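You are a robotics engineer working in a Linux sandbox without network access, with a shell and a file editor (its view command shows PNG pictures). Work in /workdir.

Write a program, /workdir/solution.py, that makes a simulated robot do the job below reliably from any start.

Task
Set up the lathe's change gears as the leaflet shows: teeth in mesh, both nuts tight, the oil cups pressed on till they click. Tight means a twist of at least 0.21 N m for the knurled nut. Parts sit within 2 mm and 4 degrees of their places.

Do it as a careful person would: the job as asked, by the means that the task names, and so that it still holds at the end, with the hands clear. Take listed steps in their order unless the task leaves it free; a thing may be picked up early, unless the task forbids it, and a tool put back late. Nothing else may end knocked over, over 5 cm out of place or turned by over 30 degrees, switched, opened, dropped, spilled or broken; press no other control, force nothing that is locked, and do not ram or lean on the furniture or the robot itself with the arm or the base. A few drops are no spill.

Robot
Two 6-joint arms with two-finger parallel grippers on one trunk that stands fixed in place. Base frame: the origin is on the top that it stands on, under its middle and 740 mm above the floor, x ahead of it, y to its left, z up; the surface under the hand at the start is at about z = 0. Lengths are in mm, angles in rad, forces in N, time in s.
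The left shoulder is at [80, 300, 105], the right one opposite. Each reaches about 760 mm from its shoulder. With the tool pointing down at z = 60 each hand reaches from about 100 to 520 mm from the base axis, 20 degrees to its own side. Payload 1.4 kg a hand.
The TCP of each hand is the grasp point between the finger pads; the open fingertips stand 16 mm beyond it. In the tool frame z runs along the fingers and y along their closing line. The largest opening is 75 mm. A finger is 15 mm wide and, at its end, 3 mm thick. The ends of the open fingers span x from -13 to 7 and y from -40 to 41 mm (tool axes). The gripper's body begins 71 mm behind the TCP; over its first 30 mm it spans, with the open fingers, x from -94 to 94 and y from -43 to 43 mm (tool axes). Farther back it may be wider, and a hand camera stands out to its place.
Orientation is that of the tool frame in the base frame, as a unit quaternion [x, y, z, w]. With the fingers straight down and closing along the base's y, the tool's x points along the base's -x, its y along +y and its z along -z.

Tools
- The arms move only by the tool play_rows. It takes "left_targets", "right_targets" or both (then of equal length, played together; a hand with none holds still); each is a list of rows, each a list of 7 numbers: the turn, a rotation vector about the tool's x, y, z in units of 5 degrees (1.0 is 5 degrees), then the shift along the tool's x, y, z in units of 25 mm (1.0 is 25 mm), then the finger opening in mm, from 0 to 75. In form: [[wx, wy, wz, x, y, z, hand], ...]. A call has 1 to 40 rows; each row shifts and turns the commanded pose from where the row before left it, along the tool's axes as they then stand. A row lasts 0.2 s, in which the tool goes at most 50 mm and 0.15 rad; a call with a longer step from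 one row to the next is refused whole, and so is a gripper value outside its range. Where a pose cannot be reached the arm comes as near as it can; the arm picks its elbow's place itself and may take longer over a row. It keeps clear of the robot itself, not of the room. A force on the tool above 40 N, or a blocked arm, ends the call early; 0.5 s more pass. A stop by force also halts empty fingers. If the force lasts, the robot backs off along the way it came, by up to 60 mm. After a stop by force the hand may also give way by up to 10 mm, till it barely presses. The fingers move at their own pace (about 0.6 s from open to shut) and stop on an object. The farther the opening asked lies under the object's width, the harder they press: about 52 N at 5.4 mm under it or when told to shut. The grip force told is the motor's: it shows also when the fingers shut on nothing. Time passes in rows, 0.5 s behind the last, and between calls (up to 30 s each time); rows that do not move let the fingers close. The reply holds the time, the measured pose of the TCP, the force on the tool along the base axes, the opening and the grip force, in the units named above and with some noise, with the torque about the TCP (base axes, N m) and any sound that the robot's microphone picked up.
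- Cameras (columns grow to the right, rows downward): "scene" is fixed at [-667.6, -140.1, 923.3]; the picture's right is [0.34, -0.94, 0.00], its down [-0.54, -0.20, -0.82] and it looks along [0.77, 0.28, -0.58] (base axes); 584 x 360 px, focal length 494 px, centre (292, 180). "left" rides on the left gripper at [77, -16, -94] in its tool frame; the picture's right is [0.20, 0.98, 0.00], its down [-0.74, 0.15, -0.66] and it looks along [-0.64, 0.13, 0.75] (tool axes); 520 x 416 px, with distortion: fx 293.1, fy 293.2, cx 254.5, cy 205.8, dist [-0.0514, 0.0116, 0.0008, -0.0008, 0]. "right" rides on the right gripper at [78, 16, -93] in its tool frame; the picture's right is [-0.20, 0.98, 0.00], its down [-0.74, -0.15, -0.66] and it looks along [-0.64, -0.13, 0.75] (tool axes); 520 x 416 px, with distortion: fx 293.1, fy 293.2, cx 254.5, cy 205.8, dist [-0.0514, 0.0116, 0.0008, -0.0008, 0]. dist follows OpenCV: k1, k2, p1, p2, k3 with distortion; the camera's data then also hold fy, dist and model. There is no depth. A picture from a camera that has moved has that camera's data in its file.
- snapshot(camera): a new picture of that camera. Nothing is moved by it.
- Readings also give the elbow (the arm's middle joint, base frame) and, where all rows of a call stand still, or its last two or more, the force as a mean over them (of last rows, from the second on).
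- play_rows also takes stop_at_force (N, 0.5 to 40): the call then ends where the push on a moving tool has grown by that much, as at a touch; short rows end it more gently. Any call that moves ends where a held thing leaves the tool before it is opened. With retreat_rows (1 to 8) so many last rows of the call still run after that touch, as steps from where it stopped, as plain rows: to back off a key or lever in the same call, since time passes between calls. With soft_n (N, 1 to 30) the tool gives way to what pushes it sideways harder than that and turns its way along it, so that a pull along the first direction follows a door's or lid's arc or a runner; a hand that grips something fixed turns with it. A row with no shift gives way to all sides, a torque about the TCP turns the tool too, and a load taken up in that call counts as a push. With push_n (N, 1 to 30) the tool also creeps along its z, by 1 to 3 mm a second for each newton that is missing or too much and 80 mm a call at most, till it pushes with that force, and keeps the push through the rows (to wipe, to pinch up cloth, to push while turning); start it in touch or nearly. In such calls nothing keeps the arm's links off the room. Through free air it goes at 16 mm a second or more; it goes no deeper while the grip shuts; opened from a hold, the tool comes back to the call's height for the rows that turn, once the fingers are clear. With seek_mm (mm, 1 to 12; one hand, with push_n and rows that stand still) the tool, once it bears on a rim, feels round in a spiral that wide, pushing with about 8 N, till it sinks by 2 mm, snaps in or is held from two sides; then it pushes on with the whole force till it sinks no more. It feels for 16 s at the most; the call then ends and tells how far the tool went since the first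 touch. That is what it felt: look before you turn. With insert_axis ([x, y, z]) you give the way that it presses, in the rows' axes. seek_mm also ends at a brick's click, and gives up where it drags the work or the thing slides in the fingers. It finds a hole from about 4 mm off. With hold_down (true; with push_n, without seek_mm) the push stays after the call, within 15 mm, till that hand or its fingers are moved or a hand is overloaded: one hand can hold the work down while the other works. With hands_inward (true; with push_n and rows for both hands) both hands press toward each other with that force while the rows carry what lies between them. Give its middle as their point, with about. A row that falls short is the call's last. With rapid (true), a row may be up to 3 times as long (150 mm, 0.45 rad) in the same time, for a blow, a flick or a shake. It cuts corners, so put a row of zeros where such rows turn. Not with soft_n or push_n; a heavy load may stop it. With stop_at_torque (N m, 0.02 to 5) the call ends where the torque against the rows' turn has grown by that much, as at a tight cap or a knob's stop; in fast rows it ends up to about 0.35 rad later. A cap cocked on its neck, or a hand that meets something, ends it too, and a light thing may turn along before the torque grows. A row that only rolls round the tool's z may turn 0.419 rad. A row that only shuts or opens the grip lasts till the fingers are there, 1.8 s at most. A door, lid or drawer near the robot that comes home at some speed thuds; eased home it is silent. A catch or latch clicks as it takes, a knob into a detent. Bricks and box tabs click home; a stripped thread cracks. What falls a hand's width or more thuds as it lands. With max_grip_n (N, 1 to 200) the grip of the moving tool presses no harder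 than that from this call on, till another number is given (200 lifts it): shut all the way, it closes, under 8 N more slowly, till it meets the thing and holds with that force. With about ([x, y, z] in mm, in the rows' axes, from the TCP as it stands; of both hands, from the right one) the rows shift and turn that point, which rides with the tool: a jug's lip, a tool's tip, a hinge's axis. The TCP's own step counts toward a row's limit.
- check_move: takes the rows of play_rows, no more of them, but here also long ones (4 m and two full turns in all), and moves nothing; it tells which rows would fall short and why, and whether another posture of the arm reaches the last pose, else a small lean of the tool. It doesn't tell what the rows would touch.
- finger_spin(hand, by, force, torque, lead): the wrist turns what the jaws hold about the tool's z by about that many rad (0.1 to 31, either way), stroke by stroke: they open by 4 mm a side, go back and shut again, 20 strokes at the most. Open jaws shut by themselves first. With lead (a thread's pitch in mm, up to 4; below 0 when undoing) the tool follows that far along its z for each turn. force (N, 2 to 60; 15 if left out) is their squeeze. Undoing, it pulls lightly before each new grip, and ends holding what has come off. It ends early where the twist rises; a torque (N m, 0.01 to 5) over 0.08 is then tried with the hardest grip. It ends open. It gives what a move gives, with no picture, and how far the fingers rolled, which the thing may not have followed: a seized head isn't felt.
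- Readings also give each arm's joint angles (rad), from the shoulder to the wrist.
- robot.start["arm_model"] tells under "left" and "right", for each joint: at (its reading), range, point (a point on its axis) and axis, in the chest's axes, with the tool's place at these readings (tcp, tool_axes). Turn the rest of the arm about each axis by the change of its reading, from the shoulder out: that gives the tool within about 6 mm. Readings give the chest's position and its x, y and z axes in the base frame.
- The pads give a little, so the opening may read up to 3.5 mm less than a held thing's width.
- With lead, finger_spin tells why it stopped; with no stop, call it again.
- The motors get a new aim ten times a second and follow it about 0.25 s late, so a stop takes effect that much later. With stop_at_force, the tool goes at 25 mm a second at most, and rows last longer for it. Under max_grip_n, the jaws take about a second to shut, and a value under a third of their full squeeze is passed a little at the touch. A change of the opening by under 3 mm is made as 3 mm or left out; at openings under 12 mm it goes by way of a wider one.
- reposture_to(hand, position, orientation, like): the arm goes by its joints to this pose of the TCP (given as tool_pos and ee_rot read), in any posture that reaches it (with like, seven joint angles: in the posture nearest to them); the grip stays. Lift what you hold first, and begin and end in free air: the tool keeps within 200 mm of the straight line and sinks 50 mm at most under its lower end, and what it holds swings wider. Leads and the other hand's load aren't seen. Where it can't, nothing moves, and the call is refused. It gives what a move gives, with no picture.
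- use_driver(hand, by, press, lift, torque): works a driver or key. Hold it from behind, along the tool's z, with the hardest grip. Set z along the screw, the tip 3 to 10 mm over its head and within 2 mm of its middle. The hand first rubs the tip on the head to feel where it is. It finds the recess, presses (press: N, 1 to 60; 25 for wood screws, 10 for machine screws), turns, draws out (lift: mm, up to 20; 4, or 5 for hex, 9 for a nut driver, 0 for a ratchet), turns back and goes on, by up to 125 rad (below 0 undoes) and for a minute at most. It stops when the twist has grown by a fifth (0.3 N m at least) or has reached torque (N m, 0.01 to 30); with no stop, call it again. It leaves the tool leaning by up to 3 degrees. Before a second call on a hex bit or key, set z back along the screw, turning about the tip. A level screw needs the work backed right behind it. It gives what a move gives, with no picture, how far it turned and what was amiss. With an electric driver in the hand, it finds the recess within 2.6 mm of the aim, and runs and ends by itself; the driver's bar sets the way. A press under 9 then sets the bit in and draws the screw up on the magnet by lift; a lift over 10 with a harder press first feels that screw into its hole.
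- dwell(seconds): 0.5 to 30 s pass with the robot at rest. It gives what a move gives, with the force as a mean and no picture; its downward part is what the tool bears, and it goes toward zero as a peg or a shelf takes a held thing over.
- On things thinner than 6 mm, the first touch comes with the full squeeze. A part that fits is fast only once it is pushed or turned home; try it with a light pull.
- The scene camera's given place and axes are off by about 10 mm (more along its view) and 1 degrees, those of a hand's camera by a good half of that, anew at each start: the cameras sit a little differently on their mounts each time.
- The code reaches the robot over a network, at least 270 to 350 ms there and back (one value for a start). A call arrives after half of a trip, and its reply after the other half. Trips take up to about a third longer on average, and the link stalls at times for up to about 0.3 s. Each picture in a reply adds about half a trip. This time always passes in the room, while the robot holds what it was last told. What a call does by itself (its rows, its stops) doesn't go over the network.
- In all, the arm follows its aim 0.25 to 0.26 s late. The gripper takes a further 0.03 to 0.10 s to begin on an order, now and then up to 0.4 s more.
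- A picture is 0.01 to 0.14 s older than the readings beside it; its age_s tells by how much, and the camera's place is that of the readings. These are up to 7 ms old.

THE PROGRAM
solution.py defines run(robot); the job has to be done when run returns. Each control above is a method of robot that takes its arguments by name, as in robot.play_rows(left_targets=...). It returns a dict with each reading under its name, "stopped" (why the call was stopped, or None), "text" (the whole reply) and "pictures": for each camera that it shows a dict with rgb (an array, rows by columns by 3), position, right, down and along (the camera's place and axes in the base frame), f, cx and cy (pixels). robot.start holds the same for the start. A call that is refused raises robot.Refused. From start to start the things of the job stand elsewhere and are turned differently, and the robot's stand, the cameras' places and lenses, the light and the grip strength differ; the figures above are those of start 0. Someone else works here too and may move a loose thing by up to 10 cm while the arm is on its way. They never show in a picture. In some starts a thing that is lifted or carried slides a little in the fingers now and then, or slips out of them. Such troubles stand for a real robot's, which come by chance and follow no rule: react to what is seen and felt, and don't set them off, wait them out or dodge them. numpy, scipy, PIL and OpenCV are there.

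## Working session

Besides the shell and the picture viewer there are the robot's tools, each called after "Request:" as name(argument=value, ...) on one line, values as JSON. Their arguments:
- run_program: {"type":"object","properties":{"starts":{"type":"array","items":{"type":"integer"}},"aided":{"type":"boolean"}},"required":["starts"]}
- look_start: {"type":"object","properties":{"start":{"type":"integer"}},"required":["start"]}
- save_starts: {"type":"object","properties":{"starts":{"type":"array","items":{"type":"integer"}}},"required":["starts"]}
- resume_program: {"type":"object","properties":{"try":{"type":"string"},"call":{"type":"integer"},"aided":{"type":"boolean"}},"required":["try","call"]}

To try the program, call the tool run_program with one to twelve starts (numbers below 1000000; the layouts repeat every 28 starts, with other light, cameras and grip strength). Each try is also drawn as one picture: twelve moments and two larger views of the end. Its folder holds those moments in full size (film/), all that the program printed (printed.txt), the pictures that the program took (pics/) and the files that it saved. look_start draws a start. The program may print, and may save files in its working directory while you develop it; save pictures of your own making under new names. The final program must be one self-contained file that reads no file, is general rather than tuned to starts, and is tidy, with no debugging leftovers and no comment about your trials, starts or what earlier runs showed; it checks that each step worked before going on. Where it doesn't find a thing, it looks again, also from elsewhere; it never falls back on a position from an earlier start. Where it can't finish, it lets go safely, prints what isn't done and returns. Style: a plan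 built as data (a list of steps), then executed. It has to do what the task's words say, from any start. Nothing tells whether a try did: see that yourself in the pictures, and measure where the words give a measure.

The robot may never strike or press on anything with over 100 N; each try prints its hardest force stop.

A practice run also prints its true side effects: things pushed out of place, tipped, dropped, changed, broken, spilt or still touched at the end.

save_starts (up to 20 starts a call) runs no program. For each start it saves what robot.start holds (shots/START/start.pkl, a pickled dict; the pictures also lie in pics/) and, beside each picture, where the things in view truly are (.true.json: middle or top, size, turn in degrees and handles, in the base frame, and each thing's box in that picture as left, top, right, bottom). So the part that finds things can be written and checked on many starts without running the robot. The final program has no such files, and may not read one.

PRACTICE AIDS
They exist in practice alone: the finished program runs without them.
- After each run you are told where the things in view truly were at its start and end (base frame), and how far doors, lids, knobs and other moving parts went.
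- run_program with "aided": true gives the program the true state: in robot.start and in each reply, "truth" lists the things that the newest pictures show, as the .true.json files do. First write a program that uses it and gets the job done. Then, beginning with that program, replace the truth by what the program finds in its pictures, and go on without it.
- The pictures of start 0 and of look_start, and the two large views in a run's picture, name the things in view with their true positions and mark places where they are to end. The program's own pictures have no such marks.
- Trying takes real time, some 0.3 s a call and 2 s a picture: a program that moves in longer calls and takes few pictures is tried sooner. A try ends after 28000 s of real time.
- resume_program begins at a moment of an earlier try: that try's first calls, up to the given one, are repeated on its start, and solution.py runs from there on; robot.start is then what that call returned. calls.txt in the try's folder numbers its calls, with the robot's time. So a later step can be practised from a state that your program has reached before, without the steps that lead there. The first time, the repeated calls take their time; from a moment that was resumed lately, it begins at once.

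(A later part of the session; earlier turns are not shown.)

```bash
cd /workdir && cat src/09_survey.py src/10_fetch.py
```

```text
# ---------------------------------------------------------------- getting to know the bench

def inward(arm):
    """The sense of turning that takes an arm toward the other."""
    return -np.sign(arm.chain.base[1])


def rest(bench, arm, bearing=None):
    """Draws the hand up and in over its own base."""
    bearing = arm.rest_bearing if bearing is None else bearing
    poses = [lookout(arm, bearing, radius, arm.rest_height, tilt) for radius in (150, 200) for tilt in (0.1, 0.4, 0.8)]
    arm.resting = Router(bench, arm).travel(poses, margin=-10)


def find_plate(bench):
    """Finds the plate from afar, and makes the arm that is nearer to it the main one. Returns its pictures."""
    for turned in (0, 0.6, 1.2, 1.8):
        for arm in bench.arms:
            arm.opening = 0.0
            rest(bench, arm, arm.rest_bearing + inward(arm) * turned)
        frame, score = vote_plate([bench.look(arm) for arm in [None, *bench.arms]], pose((300, 0, 0)), 450)
        if score > 0.4:
            bench.plate = Thing(bench.belief, PLATE, frame, Thing.UNSURE)
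            arm = min(bench.arms, key=lambda each: each.distance(frame[:3, 3]))
            pictures = practise(bench, arm)
            if arm.practised:
                bench.main = arm
                return pictures
            bench.plate = None
    raise Failure("the gear plate was not found")


def practise(bench, arm):
    """Looks at the plate from several sides to learn the arm's errors; returns the pictures that showed it."""
    arm.opening, pictures, cameras = 0.0, [], []
    for turned, distance in ((0, 165), (0.7, 145), (-0.7, 145), (0, 130), (0.35, 200), (-0.35, 240), (0, 300), (0.5, 300)):
        poses = views(arm, apply(bench.plate.frame, PLATE.middle), distance, turns=(turned, turned / 2))
        if len(pictures) < 4 and Router(bench, arm).travel(poses):
            picture = bench.look(arm)
            if pictures and bench.measure_plate(arm, picture) or bench.recognise_plate(arm, picture):
                pictures.append(picture)
                cameras.append(inverse(bench.plate.frame) @ picture.camera)
    for picture, camera in zip(pictures, cameras):
        picture.camera = bench.plate.frame @ camera
    arm.practised = len(pictures) >= 2
    return pictures


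def find_rack_and_leaflet(bench, pictures):
    """Places the rack by the bar that lies on it, and the leaflet that stands behind it."""
    middle = bench.plate.frame[:3, 3]
    bar, score = vote_bar(pictures, upright(*middle[:2]), 300)
    if score < 0.4:
        return False
    if apply(inverse(bar), middle)[1] > 0:
        bar = bar @ upright(0, 0, 0, np.pi)
    leaflet = vote_leaflet(pictures, bar @ pose((0, 100, 0)))[0]
    bench.rack = bar @ pose((52, 0, 0))
    bench.fixtures += [(LEAFLET, leaflet @ LEAFLET_LEAN), (RACK, bench.rack)]
    return True


def take_turn(bench, arm):
    """Gets the other arm out of this one's way."""
    for other in bench.arms:
        if other is not arm and not other.resting:
            rest(bench, other)


def look_round(bench, arm):
    """Takes a picture and learns from all that it shows; returns it, and the loose parts in it."""
    picture = bench.look(arm)
    bench.measure_plate(arm, picture)
    return picture, bench.review(picture)


def sweep(arm, radius, tilt, bearings):
    """For each bearing, poses that look outward over the table."""
    for bearing in bearings:
        yield arm, [lookout(arm, bearing * inward(arm), radius + farther, z, tilt + lean)
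                    for z in (155, 180) for farther in (0, 40, -60, -110) for lean in (0, 0.15, 0.3)]


def near_sweep(arm, shift=0.0):
    return sweep(arm, 130, 0.02, np.array((-0.7, -0.1, 0.5, 1.1, 1.7, 2.2, 2.6)) + shift)


def survey(bench):
    """Finds the plate, the rack and the leaflet, and the parts that lie near."""
    for arm in bench.arms:
        if not any(arm.find_mount(data) for data in itertools.chain([bench.robot.start["pictures"][arm.side]],
                                                                    (arm.snapshot() for _ in range(2)))):
            print(f"The {arm.side} fingers do not show well in their camera.")
    pictures = find_plate(bench)
    for arm, poses in near_sweep(bench.main):
        if Router(bench, arm).travel(poses):
            pictures.append(bench.look(arm))
            bench.measure_plate(arm, pictures[-1])
    if not find_rack_and_leaflet(bench, pictures):
        raise Failure("the tie bar was not found on its rack")
    for picture in pictures:
        bench.review(picture)
    take_turn(bench, bench.helper)
    for picture in practise(bench, bench.helper):
        bench.review(picture)


def visit(bench, arm, poses):
    """Looks round from the first of these poses that the arm can get to."""
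    take_turn(bench, arm)
    arm.opening = 0.0
    if Router(bench, arm).travel(poses):
        look_round(bench, arm)


def search_places(bench):
    """Arms, each with poses to look from, that together cover the table; other poses after each search in vain."""
    main, helper, shift = bench.main, bench.helper, wrap(0.19 * bench.searches, 0.5)
    bearings = np.array((1.9, 1.4, 0.9, 0.4, -0.1, -0.6)) + shift
    yield from sweep(main, 300, 0.25, bearings)
    yield from near_sweep(helper, shift)
    yield from near_sweep(main, shift)
    for point in apply(bench.plate.frame, [(x, y, 0) for x in (-110, 0, 110) for y in (-75, 75)]):
        turned = 0.7 * np.sign(wrap(main.bearing(bench.plate.frame[:3, 3]) - main.bearing(point))) + 2 * shift
        yield main, views(main, point, 140, turns=(turned, turned / 2, 0), tilts=(-0.1, 0.1, 0.3, 0.5, 0.7))
    yield from sweep(main, 440, 0.55, bearings[1:] + 0.2)
    yield from sweep(helper, 300, 0.25, bearings[:4])


def look_everywhere(bench, kind, besides=()):
    """Looks over the table until a part of a kind is known, besides some; tells whether one is."""
    for arm, poses in search_places(bench):
        if not set(bench.candidates(kind)) - set(besides):
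            visit(bench, arm, poses)
    return bool(set(bench.candidates(kind)) - set(besides))


def search(bench, kind):
    """The parts of a kind. Looks round where one went missing, and everywhere if none is known."""
    main, point, bench.last_known = bench.main, bench.last_known, None
    enough = min(len(bench.candidates(kind, bench.SURE)) + 1, bench.wanted.count(kind))
    for turned in () if point is None else (0, 0.9, -0.9):
        if len(bench.candidates(kind, bench.SURE)) < enough:
            visit(bench, main, views(main, point, 150, turns=(turned, turned / 2)))
    if not look_everywhere(bench, kind):
        bench.toppled.add(kind)
        bench.searches += 1
        raise Failure(f"no {kind.name} was found")
    return bench.candidates(kind)


# ---------------------------------------------------------------- picking up and setting down

TURNS = (0, 0.3, -0.3, 0.6, -0.6, 0.9, -0.9, 1.2, -1.2, 1.5, -1.5, 1.8, -1.8)
TILTS = (0.22, 0.35, 0.1, 0.47, -0.05, -0.2, 0.6, -0.35, 0.7, 0.8, -0.5, 0.87, 0.94, 1.0)


class Hemmed(Failure):
    """There is no clear way to a part."""


def tilt_in(in_hand):
    """The tilt of the hand at which the part in it is upright."""
    return np.arctan2(-in_hand[0, 2], -in_hand[2, 2])


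def by_ends(in_hand):
    return abs(in_hand[1, 2]) > 0.7


def trouble_with(in_hand):
    """The cost of a grip that does not suit: least if it can stand the part up, most if it must lay it down twice."""
    tilt = tilt_in(in_hand)
    return 7 if by_ends(in_hand) else 4 if -0.92 < tilt < 1.02 else 7 if -2.49 < tilt < 0 else 10 if 0 < tilt < 2.6 else 13


@dataclass
class Grasp:
    """One way to take hold of a part: the heading and tilt of the fingers, and how far they open beyond it."""
    arm: Arm
    kind: Kind
    heading: float
    tilt: float
    spare: float = 24.0
    flush: bool = False         # the fingertips go down to what the part lies on
    endwise: bool = False       # they take a lying part by its two ends

    @property
    def width(self):
        return self.kind.height - 1 if self.endwise else self.kind.grip[0]

    @property
    def opening(self):
        return self.width + self.spare

    @property
    def low(self):
        return 1.5 if self.flush else self.kind.grip[1]

    def tool(self, frame, above=0.0):
        """The hand's pose round a part that is at this frame."""
        heading, anchor = self.heading, frame[:3, 3]
        if self.kind.slab:
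            heading += wrap(yaw_of(frame) - heading, np.pi)
        elif lies(frame):
            heading += wrap(pointing(frame) + self.endwise * np.pi / 2 - heading, np.pi)
            anchor = apply(frame, UP * self.kind.height * (0.5 if self.endwise else 0.72))
        axes = hand_axes(heading, self.tilt)
        height = underside(self.kind, frame) + self.low + 16 * np.cos(self.tilt) + 7 * abs(np.sin(self.tilt))
        return pose((anchor - axes @ [4.5 * self.tilt, 0, 12]) * [1, 1, 0] + UP * (height + above), axes)

    def over(self, frame):
        return self.tool(frame, self.kind.height - self.low + 5)

    def hover(self, frame):
        return self.over(frame) @ pose((0, 0, -20))

    def end_on(self, frame):
        """Whether the hover would show a lying part too flatly to measure it."""
        return lies(frame) and self.tilt > 0.4

    def lookouts(self, frame):
        steeper = views(self.arm, apply(frame, self.kind.middle), 70, turns=(0, 0.4, -0.4), tilts=(0.22, 0.35, 0.5, 0.65))
        return steeper if self.end_on(frame) else [self.hover(frame)]

    def clearance(self, router, frame):
        """The least room that the hand has on its way down and while it shuts."""
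        stations = []
        for tool, margin in ((self.tool, 0.05), (self.over, 0.02), (self.hover, 0.05)):
            stations.append(self.arm.within_reach(tool(frame), margin))
            if stations[-1] is None:
                return -np.inf
        low, over, high = stations
        return min(router.clearance(q, gap) for q, gap in
                   ((low, self.opening), (low, self.width), ((low + over) / 2, self.opening), (high, self.opening)))


def grasps(bench, arm, thing, suits, least):
    """An arm's ways to take a part with at least some room, each with its cost: roomy ones first, and those that suit."""
    kind, frame, ranked = thing.kind, thing.frame, []
    router, bearing = Router(bench, arm, but=thing, alone=True), arm.bearing(frame[:3, 3])
    flush = lies(frame) or kind is WASHER and not bench.on_rack(frame[:3, 3])
    if lies(frame):
        headings = [(pointing(frame) + quarter * np.pi / 2, quarter % 2 == 1) for quarter in range(4)]
    else:
        headings = [(heading, False) for heading in (yaw_of(frame) + np.array([0, np.pi]) if kind.slab else bearing + np.array(TURNS))]
    for tilt in TILTS:
        costs, suited = [], None
        for (heading, endwise), spare in itertools.product(headings, (24, 14, 8)[:2 + (least < 0)]):
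            grasp = Grasp(arm, kind, heading, tilt, spare, flush, endwise)
            room = grasp.clearance(router, frame)
            if room > least:
                in_hand = inverse(grasp.tool(frame)) @ frame
                suited = arm is bench.main and suits(in_hand) if suited is None else suited
                failures = sum(old.arm is arm and old.tilt == tilt and abs(wrap(old.heading - heading)) < 0.2 for old in thing.tried)
                costs.append((3 * abs(tilt - TILTS[0]) + 0.5 * abs(wrap(heading - bearing)) + (24 - spare) / 12 + 2 * failures
                              + 0.6 * max(8 - room, 0) + (0 if suited else trouble_with(in_hand)), grasp))
        ranked += sorted(costs, key=lambda pair: pair[0])[:4]
        if ranked and min(cost for cost, _ in ranked) < 0.5:
            break
    return sorted(ranked, key=lambda pair: pair[0])


def choices(bench, things, suits, least):
    """The things, each with a grasp: the main arm's good ones, then those that take more trouble."""
    costly = []
    for thing in things:
        ranked = grasps(bench, bench.main, thing, suits, least)
        good = [(thing, grasp) for cost, grasp in ranked[:6] if cost < 6]
        yield from good
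        costly += [(cost, thing, grasp) for cost, grasp in ranked[len(good):]]
    for thing in things:
        costly += [(cost + 1, thing, grasp) for cost, grasp in grasps(bench, bench.helper, thing, suits, least)]
    yield from (choice[1:] for choice in sorted(costly, key=lambda choice: choice[0])[:30])


def approach(bench, find, suits, least):
    """Takes a hand to just above one of the things that find gives, and measures it; returns it and the grasp."""
    for _ in range(8):
        for thing, grasp in choices(bench, find(), suits, least):
            arm, expected = grasp.arm, thing.frame
            take_turn(bench, arm)
            arm.opening = grasp.opening
            if Router(bench, arm).travel(grasp.lookouts(expected), margin=0):
                break
        else:
            raise Hemmed("there is no clear way to the part")
        picture, seen = look_round(bench, arm)
        if thing not in seen or not bench.measure_part(arm, picture, thing):
            thing.trust = min(thing.trust, bench.TRUSTED)
            bench.lose(thing.kind, expected[:3, 3])
        elif np.linalg.norm((thing.frame - expected)[:3, 3]) < 12 and thing.frame[:3, 2] @ expected[:3, 2] > 0.9:
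            thing.tried.append(grasp)
            if grasp.clearance(Router(bench, arm, but=thing), thing.frame) > least and (
                    not grasp.end_on(expected) or Router(bench, arm).travel([grasp.hover(thing.frame)], margin=0)):
                return thing, grasp
    raise Failure("the part could not be seen well from close by")


def lift(arm, height):
    """Raises the hand by a height, or as far as it reaches."""
    for share in (1, 0.6, 0.3):
        top = shifted(arm.tool, UP * height * share)
        if arm.within_reach(top) is not None:
            return arm.go(arm.line(top), pace=15)


def take_hold(arm, thing, grasp):
    """Goes down round a part and shuts the fingers on it."""
    tool, arm.width = grasp.tool(thing.frame), grasp.width
    over = grasp.over(thing.frame)
    arm.go(arm.line(over) + arm.line(shifted(tool, UP * 2), over), pace=8)
    arm.settle(tool, 1.2, 2.0)
    if grasp.flush or arm.tool[2, 3] - tool[2, 3] > 2.5:
        arm.go([arm.reach(shifted(tool, -UP * 2 * grasp.flush))], pace=3, push=1.5, free=False)
    if arm.tool[2, 3] - tool[2, 3] > 3.5:
        raise Failure(f"the fingers did not get down round the {thing.kind.name}")
    arm.play([], then_open=0, max_grip_n=200)
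    if not arm.holds:
        raise Failure(f"the fingers missed the {thing.kind.name}")
    arm.held = thing
    if grasp.flush or thing.kind.slab:
        sunk = grasp.low if grasp.flush else tool[2, 3] - arm.tool[2, 3]
        arm.in_hand = inverse(shifted(tool, -UP * sunk)) @ thing.frame
    else:
        arm.in_hand = inverse(arm.tool) @ thing.frame
        arm.in_hand[1, 3] -= apply(arm.in_hand, UP * (grasp.low + 5))[1]


def pick_up(bench, find, suits, least=1.0):
    """Lifts one of the things that find gives off the table; returns the arm that has it."""
    thing, grasp = approach(bench, find, suits, least)
    take_hold(grasp.arm, thing, grasp)
    bench.loose.remove(thing)
    lift(grasp.arm, 25)
    check_hold(grasp.arm)
    return grasp.arm


def let_go(arm, kind, spare=14):
    """Opens the fingers and draws them up off whatever lies between them."""
    arm.held = None
    arm.release(arm.opening or max(arm.width, arm.gap) + spare)
    lift(arm, kind.height - kind.grip[1] + 25)


def check_hold(arm):
    if not arm.holds:
        raise Failure(f"the {arm.held.kind.name} slipped out of the fingers")


def putting(arm, place, heading, tilt):
    """The hand's pose at which the held part touches the table at a place."""
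    kind, tool = arm.held.kind, pose(rotation=hand_axes(heading, tilt))
    frame = tool @ arm.in_hand
    return shifted(tool, place - apply(frame, kind.middle) * [1, 1, 0] - UP * underside(kind, frame))


def settled(kind, frame):
    """How a part comes to rest on the table that is let go at this frame."""
    middle = apply(frame, kind.middle)
    if lies(frame):
        return laid(kind, middle, pointing(frame))
    standing = upright(*middle[:2], 0, yaw_of(frame))
    return standing if stands(frame) else end_for_end(kind, standing)


def resting_tilts(kind, in_hand):
    """For each way in which a held part may rest, upright first: the tilts of the hand at which it is let go."""
    if by_ends(in_hand):
        yield TILTS[:4]
        return
    for quarters in (0, 1, -1, 2) if kind in ROLLING else (0,):
        tilt = wrap(tilt_in(in_hand) + quarters * np.pi / 2)
        leans = (0, 0.12, 0.24, 0.35)[:4 if kind in ROLLING else 2] if abs(tilt) > 0.5 else (0,)
        yield [tilt - np.sign(tilt) * lean for lean in leans if -0.8 < tilt - np.sign(tilt) * lean < 1.05]


def free_places(bench, kind, margin, farthest):
    """Bare places between the robot and the leaflet, those that lie best for the main arm first."""
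    middle, main = bench.plate.frame[:3, 3] * [1, 1, 0], bench.main
    room = Room([block for shape in bench.shapes() for block in blocks_of(*shape)])
    radius = max(kind.radius, kind.height / 2)
    costs = [(abs(main.distance(place) - 320) + 0.3 * np.linalg.norm(place - middle) + 150 * (not bare), place)
             for place, bare in bench.table_spots()
             if place[0] > 20 + 0.15 * abs(place[1]) and apply(inverse(bench.rack), place)[1] < 30
             and np.linalg.norm(place - middle) < 400 and 200 < main.distance(place) < farthest
             and room.clearance(np.r_[place + UP * 10, radius][None]) > margin]
    return [place for _, place in sorted(costs, key=lambda pair: pair[0])]


def puttings(bench, arm):
    """Places, headings and tilts for setting the held part down: first those from which it is best taken again."""
    kind, main = arm.held.kind, bench.main
    router, afterwards = Router(bench, arm), Router(bench, main, alone=True)

    def askew(putting_as):
        frame = putting(arm, *putting_as) @ arm.in_hand
        return abs(wrap(pointing(frame) + np.pi - main.bearing(putting_as[0]))) if lies(frame) else 0

    def handy(frame):
        if stands(frame):
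            return Grasp(main, kind, main.bearing(frame[:3, 3]), TILTS[0]).clearance(afterwards, frame) > 6
        heading = pointing(frame) + np.pi if lies(frame) else main.bearing(frame[:3, 3])
        return Grasp(main, kind, heading, 0.8, flush=lies(frame)).clearance(afterwards, frame) > 4
    for tilts, strict in itertools.product(resting_tilts(kind, arm.in_hand), (True, False)):
        for tilt, place in itertools.product(tilts, free_places(bench, kind, *((35, 490) if strict else (8, 620)))):
            for way in sorted(((place, arm.bearing(place) + turned, tilt) for turned in TURNS), key=askew):
                tool = putting(arm, *way)
                low = arm.within_reach(tool, 0.05)
                if (low is not None and router.clearance(low, arm.width + 14, loaded=False) > 2
                        and (not strict or handy(settled(kind, tool @ arm.in_hand)))):
                    yield way


def set_down(bench, arm):
    """Puts the held part on a free place of the table, upright if the grip allows it."""
    thing, router = arm.held, Router(bench, arm)
    for way in itertools.islice(puttings(bench, arm), 200):
        if router.travel([shifted(putting(arm, *way), UP * 20)], margin=0):
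            break
    else:
        raise Failure(f"there is no place to set the {thing.kind.name} down")
    check_hold(arm)
    bench.measure_held(arm, look_round(bench, arm)[0])
    arm.settle(shifted(putting(arm, *way), UP * 7), 2.0, 4.0)
    arm.go(arm.line(shifted(putting(arm, *way), -UP * 3)), pace=3, push=1.5, free=False)
    thing.put(settled(thing.kind, arm.tool @ arm.in_hand))
    thing.tried.clear()
    bench.loose.append(thing)
    let_go(arm, thing.kind)


def make_room(bench, kind):
    """Moves aside a loose part that lies close to one of this kind; tells whether there was one to move."""
    pairs = [(overlap(thing, other), other) for thing in bench.candidates(kind) for other in bench.loose
             if other.kind is not kind and other.trust > bench.TRUSTED and not bench.on_rack(other.frame[:3, 3])]
    for nearness, other in sorted(pairs, key=lambda pair: -pair[0]):
        with contextlib.suppress(Hemmed):
            if nearness > -25:
                set_down(bench, pick_up(bench, lambda: [other] if other.trust > bench.TRUSTED else [], lambda _: False))
                return True
    return False


def fetch(bench, kind, suits):
    """Takes a part into the main hand, in a grip that suits; by way of the table if no such grip reaches it."""
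    find = functools.partial(search, bench, kind)
    for _ in range(7):
        try:
            arm = pick_up(bench, find, suits)
        except Hemmed:
            if make_room(bench, kind) or look_everywhere(bench, kind, besides=bench.candidates(kind)):
                continue
            arm = pick_up(bench, find, suits, least=-2.5)
        if arm is bench.main and suits(arm.in_hand):
            return
        set_down(bench, arm)
    raise Failure(f"the {kind.name} could not be taken in a suitable grip")
```

```bash
cd /workdir && cat src/11_fitting.py src/12_plan.py
```

```text
# ---------------------------------------------------------------- putting a part on its stud

class Stuck(Failure):
    """A part goes no farther down its stud."""


class Fitting:
    """One step of the plan: a part's way from the table to its seat. Heights are those of its underside."""

    HOVER = 117.0
    BUSHING_TOP = 69.5
    SHOULDER, THREAD_TOP, PITCH = 89.6, 91.0, 1.5
    SINK = 0.12         # mm by which the readings sink for each newton of push
    HARDEST = 26.0      # N
    TIGHT = 0.36        # N m as read: what is asked, the wrist's friction and a margin

    def __init__(self, bench, step):
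        self.bench, self.arm, self.step, self.kind, self.seat = bench, bench.main, step, step.kind, step.seat
        self.entry = self.BUSHING_TOP if self.kind.rounds[-1][4] > 8 else TIPS["A" if self.kind is BAR else step.stud]
        self.yaw, self.aside = 0.0, np.zeros(2)
        self.found_at, self.visited, self.fast = None, False, False
        self.tolerance, self.extra_twist = 1.3, 0.06
        self.arm.clicks = 0

    # ---- poses

    @property
    def axis(self):
        return self.bench.plate.frame @ upright(STUDS[self.step.stud], 0)

    @property
    def place(self):
        """The part in the hand, from the foot of the stud."""
        return inverse(self.axis) @ self.arm.tool @ self.arm.in_hand

    @property
    def height(self):
        return self.place[2, 3] + self.SINK * self.arm.push

    def tool_for(self, height, turned=0.0, aside=(0, 0)):
        return self.axis @ upright(*(self.aside + aside), height, self.yaw + turned) @ inverse(self.arm.in_hand)

    def yaws(self, in_hand):
        """The part's turns on the stud at which the hand has room from above it down to its seat."""
        arm, router = self.arm, Router(self.bench, self.arm, alone=True)
        ahead = arm.bearing(self.axis[:3, 3]) - heading_of(self.axis @ inverse(in_hand))
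        for yaw in sorted((0, np.pi), key=lambda each: abs(wrap(each - ahead))) if self.kind.slab else ahead + np.array(TURNS):
            stations = [arm.within_reach(self.axis @ upright(0, 0, height, yaw) @ inverse(in_hand), 0.06)
                        for height in (self.HOVER, (self.HOVER + self.seat) / 2, self.seat)]
            if all(q is not None and router.clearance(q, self.kind.grip[0] + 14, loaded=False) > 0.5 for q in stations):
                yield yaw

    def suits(self, in_hand):
        """Whether the part can be fitted as it sits in the hand."""
        return not by_ends(in_hand) and -0.1 < tilt_in(in_hand) < 0.53 and any(True for _ in self.yaws(in_hand))

    def arc(self, sense, height, gap, roll):
        """The hand's way round the stud as far as it can go, in steps of roll (rad)."""
        router, tools = Router(self.bench, self.arm), []
        while len(tools) * roll < 4.2:
            tool = self.tool_for(height, sense * roll * (len(tools) + 1))
            q = self.arm.within_reach(tool, 0.1)
            if q is None or router.clearance(q, gap, loaded=False) < 0:
                break
            tools.append(tool)
        return tools

    # ---- getting the part onto the stud

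    def line_up(self):
        """Carries the part over the stud and measures both there."""
        bench, arm, self.aside, self.fast = self.bench, self.arm, np.zeros(2), False
        take_turn(bench, arm)
        asides = [(0, across) for across in ((0, 40, -40) if self.kind.slab else (0,))]
        for self.yaw, aside in itertools.islice(itertools.product(self.yaws(arm.in_hand), asides), 6):
            if not Router(bench, arm).travel([self.tool_for(self.HOVER, aside=aside)], margin=0):
                continue
            check_hold(arm)
            picture = bench.look(arm)
            slid = bench.measure_held(arm, picture)
            if slid is not None and slid > 4.5 and self.kind.height > 10:
                set_down(bench, arm)
                raise Failure(f"the {self.kind.name} slid in the fingers")
            if slid is not None and (bench.measure_plate(arm, picture) or bench.recognise_plate(arm, picture)):
                if np.linalg.norm(self.place[:2, 3] - aside) < 15 and arm.within_reach(self.tool_for(self.seat)) is not None:
                    break
        else:
            raise Failure(f"the {self.kind.name} could not be lined up with the stud")
        if any(aside):
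            arm.go(arm.line(self.tool_for(self.HOVER)), pace=15)
        self.visited = True
        if self.entry < 80:
            arm.settle(self.tool_for(self.HOVER - 4), 1.8, 5.0)
            arm.go(arm.line(self.tool_for(self.entry + 8)), pace=10)
        arm.settle(self.tool_for(self.entry + 4.5), 0.9, 3.0)

    def move(self, tools, push, pace=5.0, **options):
        """Takes the hand through some poses while the part bears on the stud."""
        self.arm.go([self.arm.reach(tool) for tool in tools], pace=pace, push=push, free=False, **options)
        check_hold(self.arm)

    def descend(self, height, push, pace=5.0):
        self.move([self.tool_for(height)], push, pace)

    def stir(self, force, push):
        """Presses the part round in a circle, and rocks it about the stud's axis, while pushing it down."""
        arm, height, rock, tools = self.arm, self.height - 1, 0.015 if self.kind.slab else 0.07, []
        for angle in np.arange(1, 13) * np.pi / 6:
            q = arm.reach(self.tool_for(height, rock * np.sin(2 * angle)))
            tools.append(arm.tool_at(q + arm.give(q, force * direction(angle))))
        self.move(tools + [self.tool_for(height)], push, pace=20)

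    def aim_anew(self, number):
        """Lifts the part off the stud's rim and holds it over the next point of a spiral."""
        self.aside = 0.9 * np.sqrt(number) * direction(2.4 * number)[:2]
        self.descend(self.height + 4, push=0)
        self.arm.settle(self.tool_for(self.entry + 3.5), 0.7, 2.5)

    def turn_teeth(self, number):
        """Lifts a gear off its neighbour's teeth and turns it by a part of a tooth."""
        shares = wrap(0.38 * np.array([number - 1, number]), 1.0)
        height, turned = self.seat + 15, (shares[1] - shares[0]) * 2 * np.pi / self.kind.teeth
        self.move([self.tool_for(height), self.tool_for(height, turned)], push=0)
        self.yaw += turned

    def lower(self, goal, meshing=False, hardest=HARDEST, patience=9):
        """Slides the part down to a height, pushing harder where it is snug and working it past what it catches on."""
        push, lowest, caught_at, catches = 0.0, self.height, np.inf, 0
        while self.height > goal + 1.5:
            entering = self.height > self.entry - 3
            aim = self.height - 7 if entering else max(self.height - 16 + push / 3, goal - 3)
            self.descend(aim, push, 2.5 if entering else 5.0)
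            if np.linalg.norm(self.place[:2, 3]) > 7:
                raise Failure(f"the {self.kind.name} went beside the stud")
            height, on_rim = self.height, self.height > self.entry - 3
            on_teeth = meshing and 6 < height - self.seat < 12.5
            snug = self.entry == self.BUSHING_TOP and not on_rim and not on_teeth
            push = float(np.clip(push + (0.4 if snug else 0.17) * (height - aim), 0, 3 if on_rim else hardest))
            stalled, lowest = height > lowest - 1.2, min(height, lowest)
            if stalled and height < goal + 3:
                break
            if stalled:
                caught_at, catches = (height, 1) if height < caught_at - 3 else (caught_at, catches + 1)
                if catches > patience:
                    raise Stuck(f"the {self.kind.name} sticks {height - goal:.0f} mm above its seat")
                if on_teeth:
                    self.turn_teeth(catches)
                elif on_rim and catches % 2 == 0:
                    self.aim_anew(catches // 2 - 1)
                elif not snug:
                    self.stir(1 + catches / (8 if on_rim else 3), push=3)

    # ---- the ways of bringing a part home

    def slide_on(self, meshing=False):
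        self.lower(self.seat - min(self.kind.grip[1], 0), meshing)
        self.descend(self.height - 4, min(self.arm.push + 6, self.HARDEST + 2))

    def ease_on(self):
        """Shuffles the bar over the shoulders of the threads; pushed against one, it would turn in the fingers."""
        self.lower(self.SHOULDER + 2.5)
        height = self.SHOULDER - 4
        for number in range(9):
            if self.height < height + 2:
                break
            strokes = [(0.014 * (k % 3 - 1), (2 + number / 3) * direction(2.6 * k + number)[:2]) for k in range(5) if number]
            self.move([self.tool_for(height, *stroke) for stroke in strokes] + [self.tool_for(height)], push=0, pace=2.5)
        try:
            self.lower(self.seat, hardest=10, patience=5)
        except Stuck:
            self.arm.go(self.arm.line(self.tool_for(self.HOVER)), pace=5, free=False)
            set_down(self.bench, self.arm)
            raise
        self.descend(self.height - 4, push=6)

    def mesh_in(self):
        self.slide_on(meshing=True)

    def drop_on_dogs(self):
        """Turns the gear until the pockets under it fall over the dogs of the gear below."""
        self.lower(self.seat + 4)
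        self.descend(self.seat - 1, push=2)
        riding, roll = self.height, 0.08
        for sense in (-1, 1):
            tools = self.arc(sense, self.seat - 1, self.kind.grip[0] + 14, roll)
            while tools and self.height > max(riding - 2.6, self.seat + 1):
                self.move(tools[:10], push=2, pace=15)
                self.yaw, tools = self.yaw + sense * roll * len(tools[:10]), tools[10:]
        self.descend(self.height - 3, push=6)

    def screw_on(self):
        """Runs the nut down its thread stroke by stroke, and tightens it."""
        arm, roll, gap = self.arm, 0.13, self.kind.grip[0] + 15
        self.lower(self.THREAD_TOP)
        height = min(self.height, self.THREAD_TOP)
        for _ in range(25):
            began = self.yaw
            if not self.tighten(height) and not self.run_down(height, gap, roll):
                self.tighten(height)
            if self.fast:
                return
            height = max(height - self.PITCH * ((began - self.yaw + 0.5) % (2 * np.pi) - 0.5) / (2 * np.pi), self.seat)
            arm.release(gap)
            tools = self.arc(1, height + 0.5, gap, roll)
            self.move(tools or [self.tool_for(height)], push=0, pace=20, then_open=0)
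            self.yaw += roll * len(tools)
        raise Failure("the nut does not come tight")

    def run_down(self, height, gap, roll):
        """Turns the nut as far as the hand can go; tells whether it ran freely all the way."""
        try:
            self.move(self.arc(-1, height - 1, gap, roll) or [self.tool_for(height)], push=2, pace=20, stop_at_torque=0.18)
            return True
        except Stopped as stop:
            if "torque" not in str(stop):
                raise
            return False
        finally:
            self.yaw = yaw_of(self.place)

    def tighten(self, height):
        """Turns the nut a little; if it resists, on by small steps and with a harder grip. Tells whether it resisted."""
        resists = False
        for grip in (25, 25, 35, 35, 50, 50, 50, 50):
            tools = self.arc(-1, height - 0.5, self.kind.grip[0], 0.05)[:3 if resists else 4]
            if len(tools) < 3:
                break
            self.move(tools, push=1.5, pace=7, max_grip_n=grip)
            self.yaw, twist = yaw_of(self.place), self.arm.reply[self.arm.side + "_torque"][2]
            resists, self.fast = resists or twist > 0.2, twist > self.TIGHT + self.extra_twist
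            if self.fast or not resists:
                break
        self.extra_twist = max(self.extra_twist - 0.02 * resists, 0)    # the pads may slip before they give that much
        return resists

    def snap_on(self):
        """Presses the cup harder and harder until it clicks: in the grip, and then on its top."""
        arm = self.arm
        self.lower(self.seat + 1)
        touch = arm.reach(self.tool_for(self.height - 2))
        for push in (8, 14, 19, 23, 27):
            if not arm.clicks and self.height > self.seat - 2:
                arm.lean(touch, push)
        if not arm.clicks:
            axes = hand_axes(heading_of(arm.tool), TILTS[0])
            top = pose(apply(self.axis, UP * (self.seat + self.kind.height)) - axes @ (4, 0, 16), axes)
            let_go(arm, self.kind)
            arm.play([], then_open=0)
            arm.settle(shifted(top, UP * 7), 1.2, 2.5)
            arm.go([arm.reach(top)], pace=2.5, push=2, free=False)
            for push in (10, 18, 25, 30, 35):
                if not arm.clicks:
                    arm.lean(arm.reach(top), push)
        self.fast = arm.clicks > 0

    # ---- checking, and trying again

    def inspect(self):
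        """Looks how high the part is on the stud, from a second side if it does not seem to be home."""
        bench, arm, top = self.bench, self.arm, self.axis @ pose(UP * (self.seat + self.kind.height))
        for turned in (0, 0.7, -0.7):
            poses = views(arm, top[:3, 3], max(140 - top[2, 3], 55), turns=(turned, turned / 2))
            if not turned or Router(bench, arm).travel(poses):
                picture = bench.look(arm)
                bench.measure_plate(arm, picture)
                earlier, self.found_at = self.found_at, bench.height_on_stud(picture, self.kind, self.axis, self.seat - 2.5, self.entry + 3)
                if self.found_at is not None and (self.home or earlier is not None and abs(earlier - self.found_at) < 1.5):
                    break
                self.found_at = earlier if self.found_at is None else self.found_at

    @property
    def home(self):
        return self.found_at is not None and self.found_at < self.seat + self.tolerance

    def take_again(self):
        """Takes hold of the part where it sits on the stud."""
        thing = Thing(self.bench.belief, self.kind, self.axis @ upright(0, 0, self.found_at))
        grasp = self.grasp_on_stud(thing)
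        take_hold(self.arm, thing, grasp)
        self.yaw, self.aside, self.visited = yaw_of(self.place), np.zeros(2), True

    def grasp_on_stud(self, thing):
        arm, router = self.arm, Router(self.bench, self.arm)
        for tilt, turned in itertools.product(TILTS[:4], (0, np.pi) if self.kind.slab else TURNS):
            grasp = Grasp(arm, self.kind, turned + (yaw_of(self.axis) if self.kind.slab else arm.bearing(self.axis[:3, 3])), tilt, 16)
            arm.opening = grasp.opening
            if grasp.clearance(router, thing.frame) > 0 and router.travel([grasp.hover(thing.frame)], margin=0):
                return grasp
        raise Failure(f"there is no clear way to the {self.kind.name} on its stud")

    def withdraw(self):
        """Leaves the part if it is on the stud, and brings the hands up; looks at the stud if they were there."""
        self.found_at = None
        for arm in self.bench.arms:
            if arm.held and not arm.holds:
                self.bench.lose(arm.held.kind, arm.tool[:3, 3])
                arm.held = None
            threaded = arm is self.arm and np.linalg.norm(self.place[:2, 3]) < 8 and self.height < self.entry - 3
            if arm.held and not threaded:
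                lift(arm, 15)
            elif arm.tool[2, 3] < 150 or arm.held:
                let_go(arm, self.kind)
        if self.visited and not self.arm.held:
            self.visited = False
            lift(self.arm, max(140 - self.arm.tool[2, 3], 1))
            self.inspect()
            if self.found_at is None:
                self.bench.lose(self.kind, self.axis[:3, 3])

    def carry_out(self):
        bench, arm = self.bench, self.arm
        for attempt in range(8):
            try:
                for each in bench.arms:
                    usable = each is arm and each.held and each.held.kind is self.kind and self.suits(arm.in_hand)
                    if each.held and (attempt % 2 == 0 or not usable):
                        set_down(bench, each)
                if self.found_at is not None:
                    self.take_again()
                else:
                    if not arm.held:
                        fetch(bench, self.kind, self.suits)
                    self.line_up()
                self.step.way(self)
            except Failure as trouble:
                print(f"Trouble with the {self.kind.name}: {trouble}.")
                bench.toppled.add(self.kind)
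            with contextlib.suppress(Failure):
                self.withdraw()
            if self.home and (self.fast or self.kind not in (NUT, CUP)):
                bench.fitted.append((self.kind, upright(STUDS[self.step.stud], 0, self.seat)))
                bench.wanted.remove(self.kind)
                bench.last_known = None
                return
            self.tolerance += 0.3 * (self.found_at is not None and self.tolerance < 1.8)
        raise Failure(f"the {self.kind.name} could not be fitted on stud {self.step.stud}")


# ---------------------------------------------------------------- the plan

@dataclass(frozen=True)
class Step:
    kind: Kind
    stud: str
    seat: float         # the height of the part's underside when it is home
    way: object = Fitting.slide_on


PLAN = [
    Step(BUSHING, "A", 18.5), Step(BUSHING, "B", 18.5), Step(BUSHING, "C", 18.5),
    Step(STEEL, "A", 21.7), Step(IRON, "B", 21.7, Fitting.mesh_in), Step(SPACER, "C", 21.7),
    Step(SPACER, "A", 45.4), Step(BRASS, "B", 45.4, Fitting.drop_on_dogs), Step(FIBER, "C", 45.4, Fitting.mesh_in),
    Step(BAR, "B", 70.0, Fitting.ease_on), Step(WASHER, "A", 78.0), Step(WASHER, "C", 78.0),
    Step(NUT, "A", 82.0, Fitting.screw_on), Step(NUT, "C", 82.0, Fitting.screw_on),
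    Step(CUP, "A", 97.2, Fitting.snap_on), Step(CUP, "B", 83.0, Fitting.snap_on), Step(CUP, "C", 97.2, Fitting.snap_on),
]


def clear_hands(bench):
    """Sets down whatever is still held and draws both arms back."""
    for arm in bench.arms:
        with contextlib.suppress(Failure):
            if arm.held:
                set_down(bench, arm)
        with contextlib.suppress(Failure):
            rest(bench, arm)


def run(robot):
    bench, to_do = Bench(robot, [step.kind for step in PLAN]), list(PLAN)
    try:
        survey(bench)
        while to_do:
            Fitting(bench, to_do[0]).carry_out()
            to_do.pop(0)
    except Exception as trouble:    # whatever it is, the hands are cleared before the end
        print(f"Giving up: {trouble}.")
    clear_hands(bench)
    print("Not done: " + ", ".join(f"{step.kind.name} on {step.stud}" for step in to_do) if to_do else "All done.")
```

```bash
cd /workdir && cat exp/t_insp.py && echo ------- && cat exp/t_insp3.py && echo ------- && cat exp/t_insp4.py && echo ------ && cat dev/t4.py dev/cfg.py && cat exp/ed.py
```

```text
import sys,collections;sys.path.insert(0,'/workdir/exp')
import rec
from rec import *
D=pickle.load(open('/workdir/insp.pkl','rb'))
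def load(key):
    rec._R['x']=[D[key]['e']];b,arm,p,e=get('x',0);return b,arm,p,PLAN[len(b.fitted)]
if __name__=='__main__':
    S=collections.defaultdict(list)
    for key,d in D.items():
        s=PLAN[len(pickle.loads(d['e']['bench'])['fitted'])]
        if d['true'] is None or d['old'] is None or abs(d['old']-d['true'])>1.4 or abs(d['true']-s.seat)>1.2: print(key,s.kind.name,s.stud,s.seat,'true',d['true'] and round(d['true'],1),d['tilt'],'old',d['old'] and round(d['old'],1),d['ntruth'])
        else: S[s.kind.name].append(d['old']-s.seat)
    for k,v in S.items(): print(k,len(v),np.round([np.mean(v),np.std(v),min(v),max(v)],2).tolist())
-------
import pickle,numpy as np,collections
O={**pickle.load(open('/tmp/scan0.pkl','rb')),**pickle.load(open('/tmp/scan1.pkl','rb'))}
S=collections.defaultdict(list)
for key,(name,seat,true,fits,t) in O.items():
    if true is None and name=='tie bar': continue
    ref=seat if true is None or abs(true-seat)<1.6 else true
    sc=lambda f:f[1]*f[2]/(f[2]+10)
    T=max([f for f in fits if abs(f[0]-ref)<2.2],key=sc,default=(np.nan,0,1));F=max([f for f in fits if abs(f[0]-ref)>=2.2],key=sc,default=(np.nan,0,1))
    S[name].append((T[0]-ref,T[1],F[1],sc(T)-sc(F),t))
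    if sc(T)<sc(F)+.03 or T[1]<.5: print(key,name,'ref',round(ref,1),'T',np.round(T,2),'F',np.round(F,2))
for k,v in S.items():
    v=np.array(v);print(f"{k:12s} n{len(v)} bias {np.nanmean(v[:,0]):.2f} sd {np.nanstd(v[:,0]):.2f} max {np.nanmax(v[:,0]):.1f} qT",np.percentile(v[:,1],[0,10,50]).round(2),'qF',np.percentile(v[:,2],[50,90,100]).round(2),f't {v[:,4].mean():.1f}')
-------
from t_insp import *
import time
S=collections.defaultdict(list)
for j,(key,d) in enumerate(D.items()):
    s=PLAN[len(pickle.loads(d['e']['bench'])['fitted'])];odd=d['true'] is not None and d['true']>s.seat+3
    if s.kind is BAR or not odd and j%3: continue
    b,arm,p,s=load(key);b.measure_plate(arm,p);f=Fitting(b,s);t0=time.time()
    hs=(f.entry-8,f.entry-2) if f.entry<80 else (f.SHOULDER,)
    ft=fit_leaning(p,s.kind,[f.axis@upright(0,0,h) for h in hs],b.standing()+b.carried());L=inverse(f.axis)@ft.frame
    if odd or ft.quality>.62 and L[2,3]>s.seat+3: print(key,s.kind.name,'true',d['true'],d['tilt'],f'q {ft.quality:.2f} n {ft.count}',L[:3,3],f'lean {lean_of(L):.0f}')
    if not odd and L[2,3]>s.seat+3: S[s.kind.name].append((ft.quality,time.time()-t0))
for k,v in S.items(): v=np.array(v);print(k,len(v),np.percentile(v[:,0],[50,90,100]).round(2).tolist(),v[:,1].mean().round(2))
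print('washer')
for i in (59,60,61,62,63,72,74,107):
    b,arm,p,e=get('049_start10',i);b.measure_plate(arm,p);k=WASHER;fr=upright(364,6,15);m=apply(fr,k.middle)
    frames=[shifted(fr,p.on_level(p.project(m),m[2]+dz)[0]-m) for dz in (0,-4,-8)]
    ft=fit_leaning(p,k,frames,b.standing());print(i,round(np.linalg.norm(m-p.eye)),f'q {ft.quality:.2f} n {ft.count}',apply(ft.frame,k.middle),f'lean {lean_of(ft.frame):.0f} dir {pointing(ft.frame):.2f}',round(b.homed(p,k,fr)[1],2))
------
import os,sys,traceback
RESUME=None;MODES={}
def which(robot):
    for n in MODES:
        st=pickle.load(open(f'/workdir/shots/{n}/start.pkl','rb'))
        if all(np.allclose(st[k],robot.start[k],atol=.35) for k in('left_tool_pos','right_tool_pos')): return n
LOGF=open('log.txt','w');RECF=open('recs.pkl','wb');SPY=[None];BENCH=[None];RECS=[];DEPTH=[0]
def now(): 
    return SPY[0].log[-1][2].get('time',0) if SPY[0].log else 0
def log(*a):
    print(f'{SPY[0].n:4d} {now():6.1f}','  '*DEPTH[0],*a,file=LOGF,flush=True)
def truth():
    for e in SPY[0].log[::-1]:
        if e[2].get('truth'): return e[2]['truth']
    return []
def near_truth(kind,frame):
    c=apply(frame,UP*kind.height/2);T=[t for t in truth() if NAMES.get(t['name']) is kind]
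    if not T: return ''
    t=min(T,key=lambda t:np.linalg.norm(np.array(t['centre'])-c));return f"err {c-np.array(t['centre'])}"+(f" T{t['tilt']}" if t.get('tilt',0)>3 else '')
def wrapf(owner,name,before=None,after=None,quiet=False):
    f=getattr(owner,name) if owner else globals()[name]
    @functools.wraps(f)
    def g(*a,**k):
        if not quiet: log(name,before(*a,**k) if before else '')
        DEPTH[0]+=not quiet
        try: r=f(*a,**k)
        except Failure as e: DEPTH[0]-=not quiet;log(name,'FAILS',e);raise
        DEPTH[0]-=not quiet
        if after: log(name,'->',after(r,*a,**k))
        return r
    if owner: setattr(owner,name,g)
    else: globals()[name]=g
    return g
def state(f): return '' if stands(f) else f"[L{pointing(f):.1f}]" if lies(f) else '[V]'
def tilt_of(t): return np.arctan2(t[2,0],-t[2,2])
def armtext(a):
    t=a.tool;r=a.reply;return f"{a.side[0]} {t[:3,3]} h{wrap(heading_of(t)-a.bearing(t[:3,3])):.2f} t{tilt_of(t):.2f} gap {a.gap:.1f} F{np.array(r[a.side+'_wrist_force'])} tz {r[a.side+'_torque'][2]:.2f}"
def fittext(f):
    p=f.place;return f"h {f.height:.1f} xy {p[:2,3]} lean {lean_of(p):.1f} yaw {yaw_of(p):.2f} push {f.arm.push}"
def held_text(a): return f"in_hand {a.in_hand[:3,3]} tilt {np.arctan2(-a.in_hand[0,2],-a.in_hand[2,2]):.3f} side {a.in_hand[1,2]:.3f}"
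def patch():
    play=Arm.play
    def p(s,path,**k):
        try: play(s,path,**k)
        finally: log('.',len(path),k or '',armtext(s),s.reply['stopped'] or '',*[l for l in s.reply['text'].splitlines() if l.startswith('heard')])
    Arm.play=p
    look=Bench.look
    def l(s,arm):
        pic=look(s,arm);RECS.append(0);pickle.dump(dict(n=SPY[0].n,side=arm and arm.side,rgb=pic.rgb,camera=pic.camera.copy(),clear=np.packbits(pic.clear),wood=pic.wood,focal=pic.focal,centre=pic.centre,dist=pic.dist,truth=SPY[0].log[-1][2].get('truth'),bench=pickle.dumps(dump(s))),RECF);RECF.flush();log('look',len(RECS)-1);return pic
    Bench.look=l
    fb=fit_best
    def fit(pic,kind,*a,**k):
        r=fb(pic,kind,*a,**k);log('fit',kind.name,f'q {r.quality:.2f} n {r.count}',r.frame[:3,3],f'lean {lean_of(r.frame):.1f}');return r
    globals()['fit_best']=fit
    wrapf(Bench,'measure_part',after=lambda r,b,a,p,t:f"{r} {t.frame[:3,3]} {near_truth(t.kind,t.frame)}",quiet=True)
    wrapf(Bench,'measure_held',after=lambda r,b,a,p:f"{r and round(r,1)} {held_text(a)} {near_truth(a.held.kind,a.tool@a.in_hand)}",quiet=True)
    wrapf(Bench,'review',after=lambda r,b,p:' '.join(f"{t.kind.name[:4]}{state(t.frame)}({t.frame[0,3]:.0f},{t.frame[1,3]:.0f}){t.trust:.1f}" for t in r),quiet=True)
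    wrapf(Bench,'height_on_stud',after=lambda r,*a:r,quiet=True)
    wrapf(Arm,'settle',after=lambda r,a,t,*k:nudge_between(t,a.tool_at(a.q))[3:],quiet=True)
    wrapf(Router,'travel',after=lambda r,*a,**k:r,quiet=True)
    for n in('survey','find_plate','practise','rest','search','fetch','lift','let_go','clear_hands','make_room'): wrapf(None,n)
    wrapf(None,'set_down',after=lambda r,b,a:f"{state(b.loose[-1].frame)} {b.loose[-1].frame[:3,3]} {near_truth(b.loose[-1].kind,b.loose[-1].frame)}")
    wr=Bench.wrong_way_round
    def w(p,f): r=wr(p,f);log('wrong_way_round',r);return r
    Bench.wrong_way_round=staticmethod(w)
    wrapf(Fitting,'move',after=lambda r,f,t,*a,**k:f"{len(t)} {fittext(f)}",quiet=True) if 0 else None
    wrapf(None,'approach',after=lambda r,*a:f"{r[1].arm.side} tilt {r[1].tilt} spare {r[1].spare} {state(r[0].frame)} {'ENDS' if r[1].endwise else ''}")
    wrapf(None,'take_hold',after=lambda r,a,*k:held_text(a))
    for n in('descend','stir','aim_anew','turn_teeth'): wrapf(Fitting,n,after=lambda r,f,*a,**k:f"{np.round(a,1)} {k or ''} {fittext(f)}",quiet=True)
    for n in('line_up','lower','tighten','take_again'): wrapf(Fitting,n,after=lambda r,f,*a,**k:f"{r} {fittext(f)}")
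    wrapf(Fitting,'inspect',after=lambda r,f:f"{f.found_at} seat {f.seat} {near_truth(f.kind,f.axis@upright(0,0,f.seat))}")
    co=Fitting.carry_out
    def c(f):
        pickle.dump(dump(f.bench),open(f'ck_{SPY[0].n}.pkl','wb'));log('=====',f.kind.name,f.step.stud,f'real {time.time()-T0:.0f} cpu {time.process_time():.0f}');co(f)
    Fitting.carry_out=c
    def pr(*a): log('PRINT',*a);__builtins__['print'](SPY[0].n,*a) if isinstance(__builtins__,dict) else __builtins__.print(SPY[0].n,*a)
    return pr
_print=print
def log(*a):
    _print(f'{SPY[0].n:4d} {now():6.1f}','  '*DEPTH[0],*a,file=LOGF,flush=True)
_run=run;T0=time.time()
def run(robot):
    global print,survey,Bench
    globals()['CAP']=DEVCAP
    SPY[0]=spy=Spy(robot,RESUME[1] if RESUME else 0);patch()
    def print(*a): log('PRINT',*a);_print(spy.n,*a)
    try:
        if RESUME:
            b=undump(pickle.load(open(f'/workdir/runs/{RESUME[0]}/ck_{RESUME[1]}.pkl','rb')),spy);to_do=PLAN[len(b.fitted):][:DEVSTEPS]
            try:
                for s in to_do: Fitting(b,s).carry_out()
            except Failure as e: print('Giving up',e)
            clear_hands(b)
        elif which(robot) in MODES: MODES[which(robot)](spy)
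        else:
            del PLAN[DEVSTEPS:];_run(spy)
    except SystemExit as e: print('exit',e)
    except Exception: print(traceback.format_exc())
    finally:
        log('end',f'real {time.time()-T0:.0f} cpu {time.process_time():.0f}');pickle.dump(spy.log,open('calls.pkl','wb'))
DEVCAP=1100;DEVSTEPS=17
def sub(path,old,new,count=1):
    path='/workdir/src/'+path if not path.startswith('/') else path
    t=open(path).read()
    assert t.count(old)>=1,(path,old)
    assert count!=1 or t.count(old)==1,(path,old,t.count(old))
    open(path,'w').write(t.replace(old,new))
def between(path,first,last,new):
    path='/workdir/src/'+path
    t=open(path).read();assert t.count(first)==1,(first,t.count(first));a=t.index(first);b=t.index(last,a+1) if last else len(t)
    open(path,'w').write(t[:a]+new+t[b:])
```

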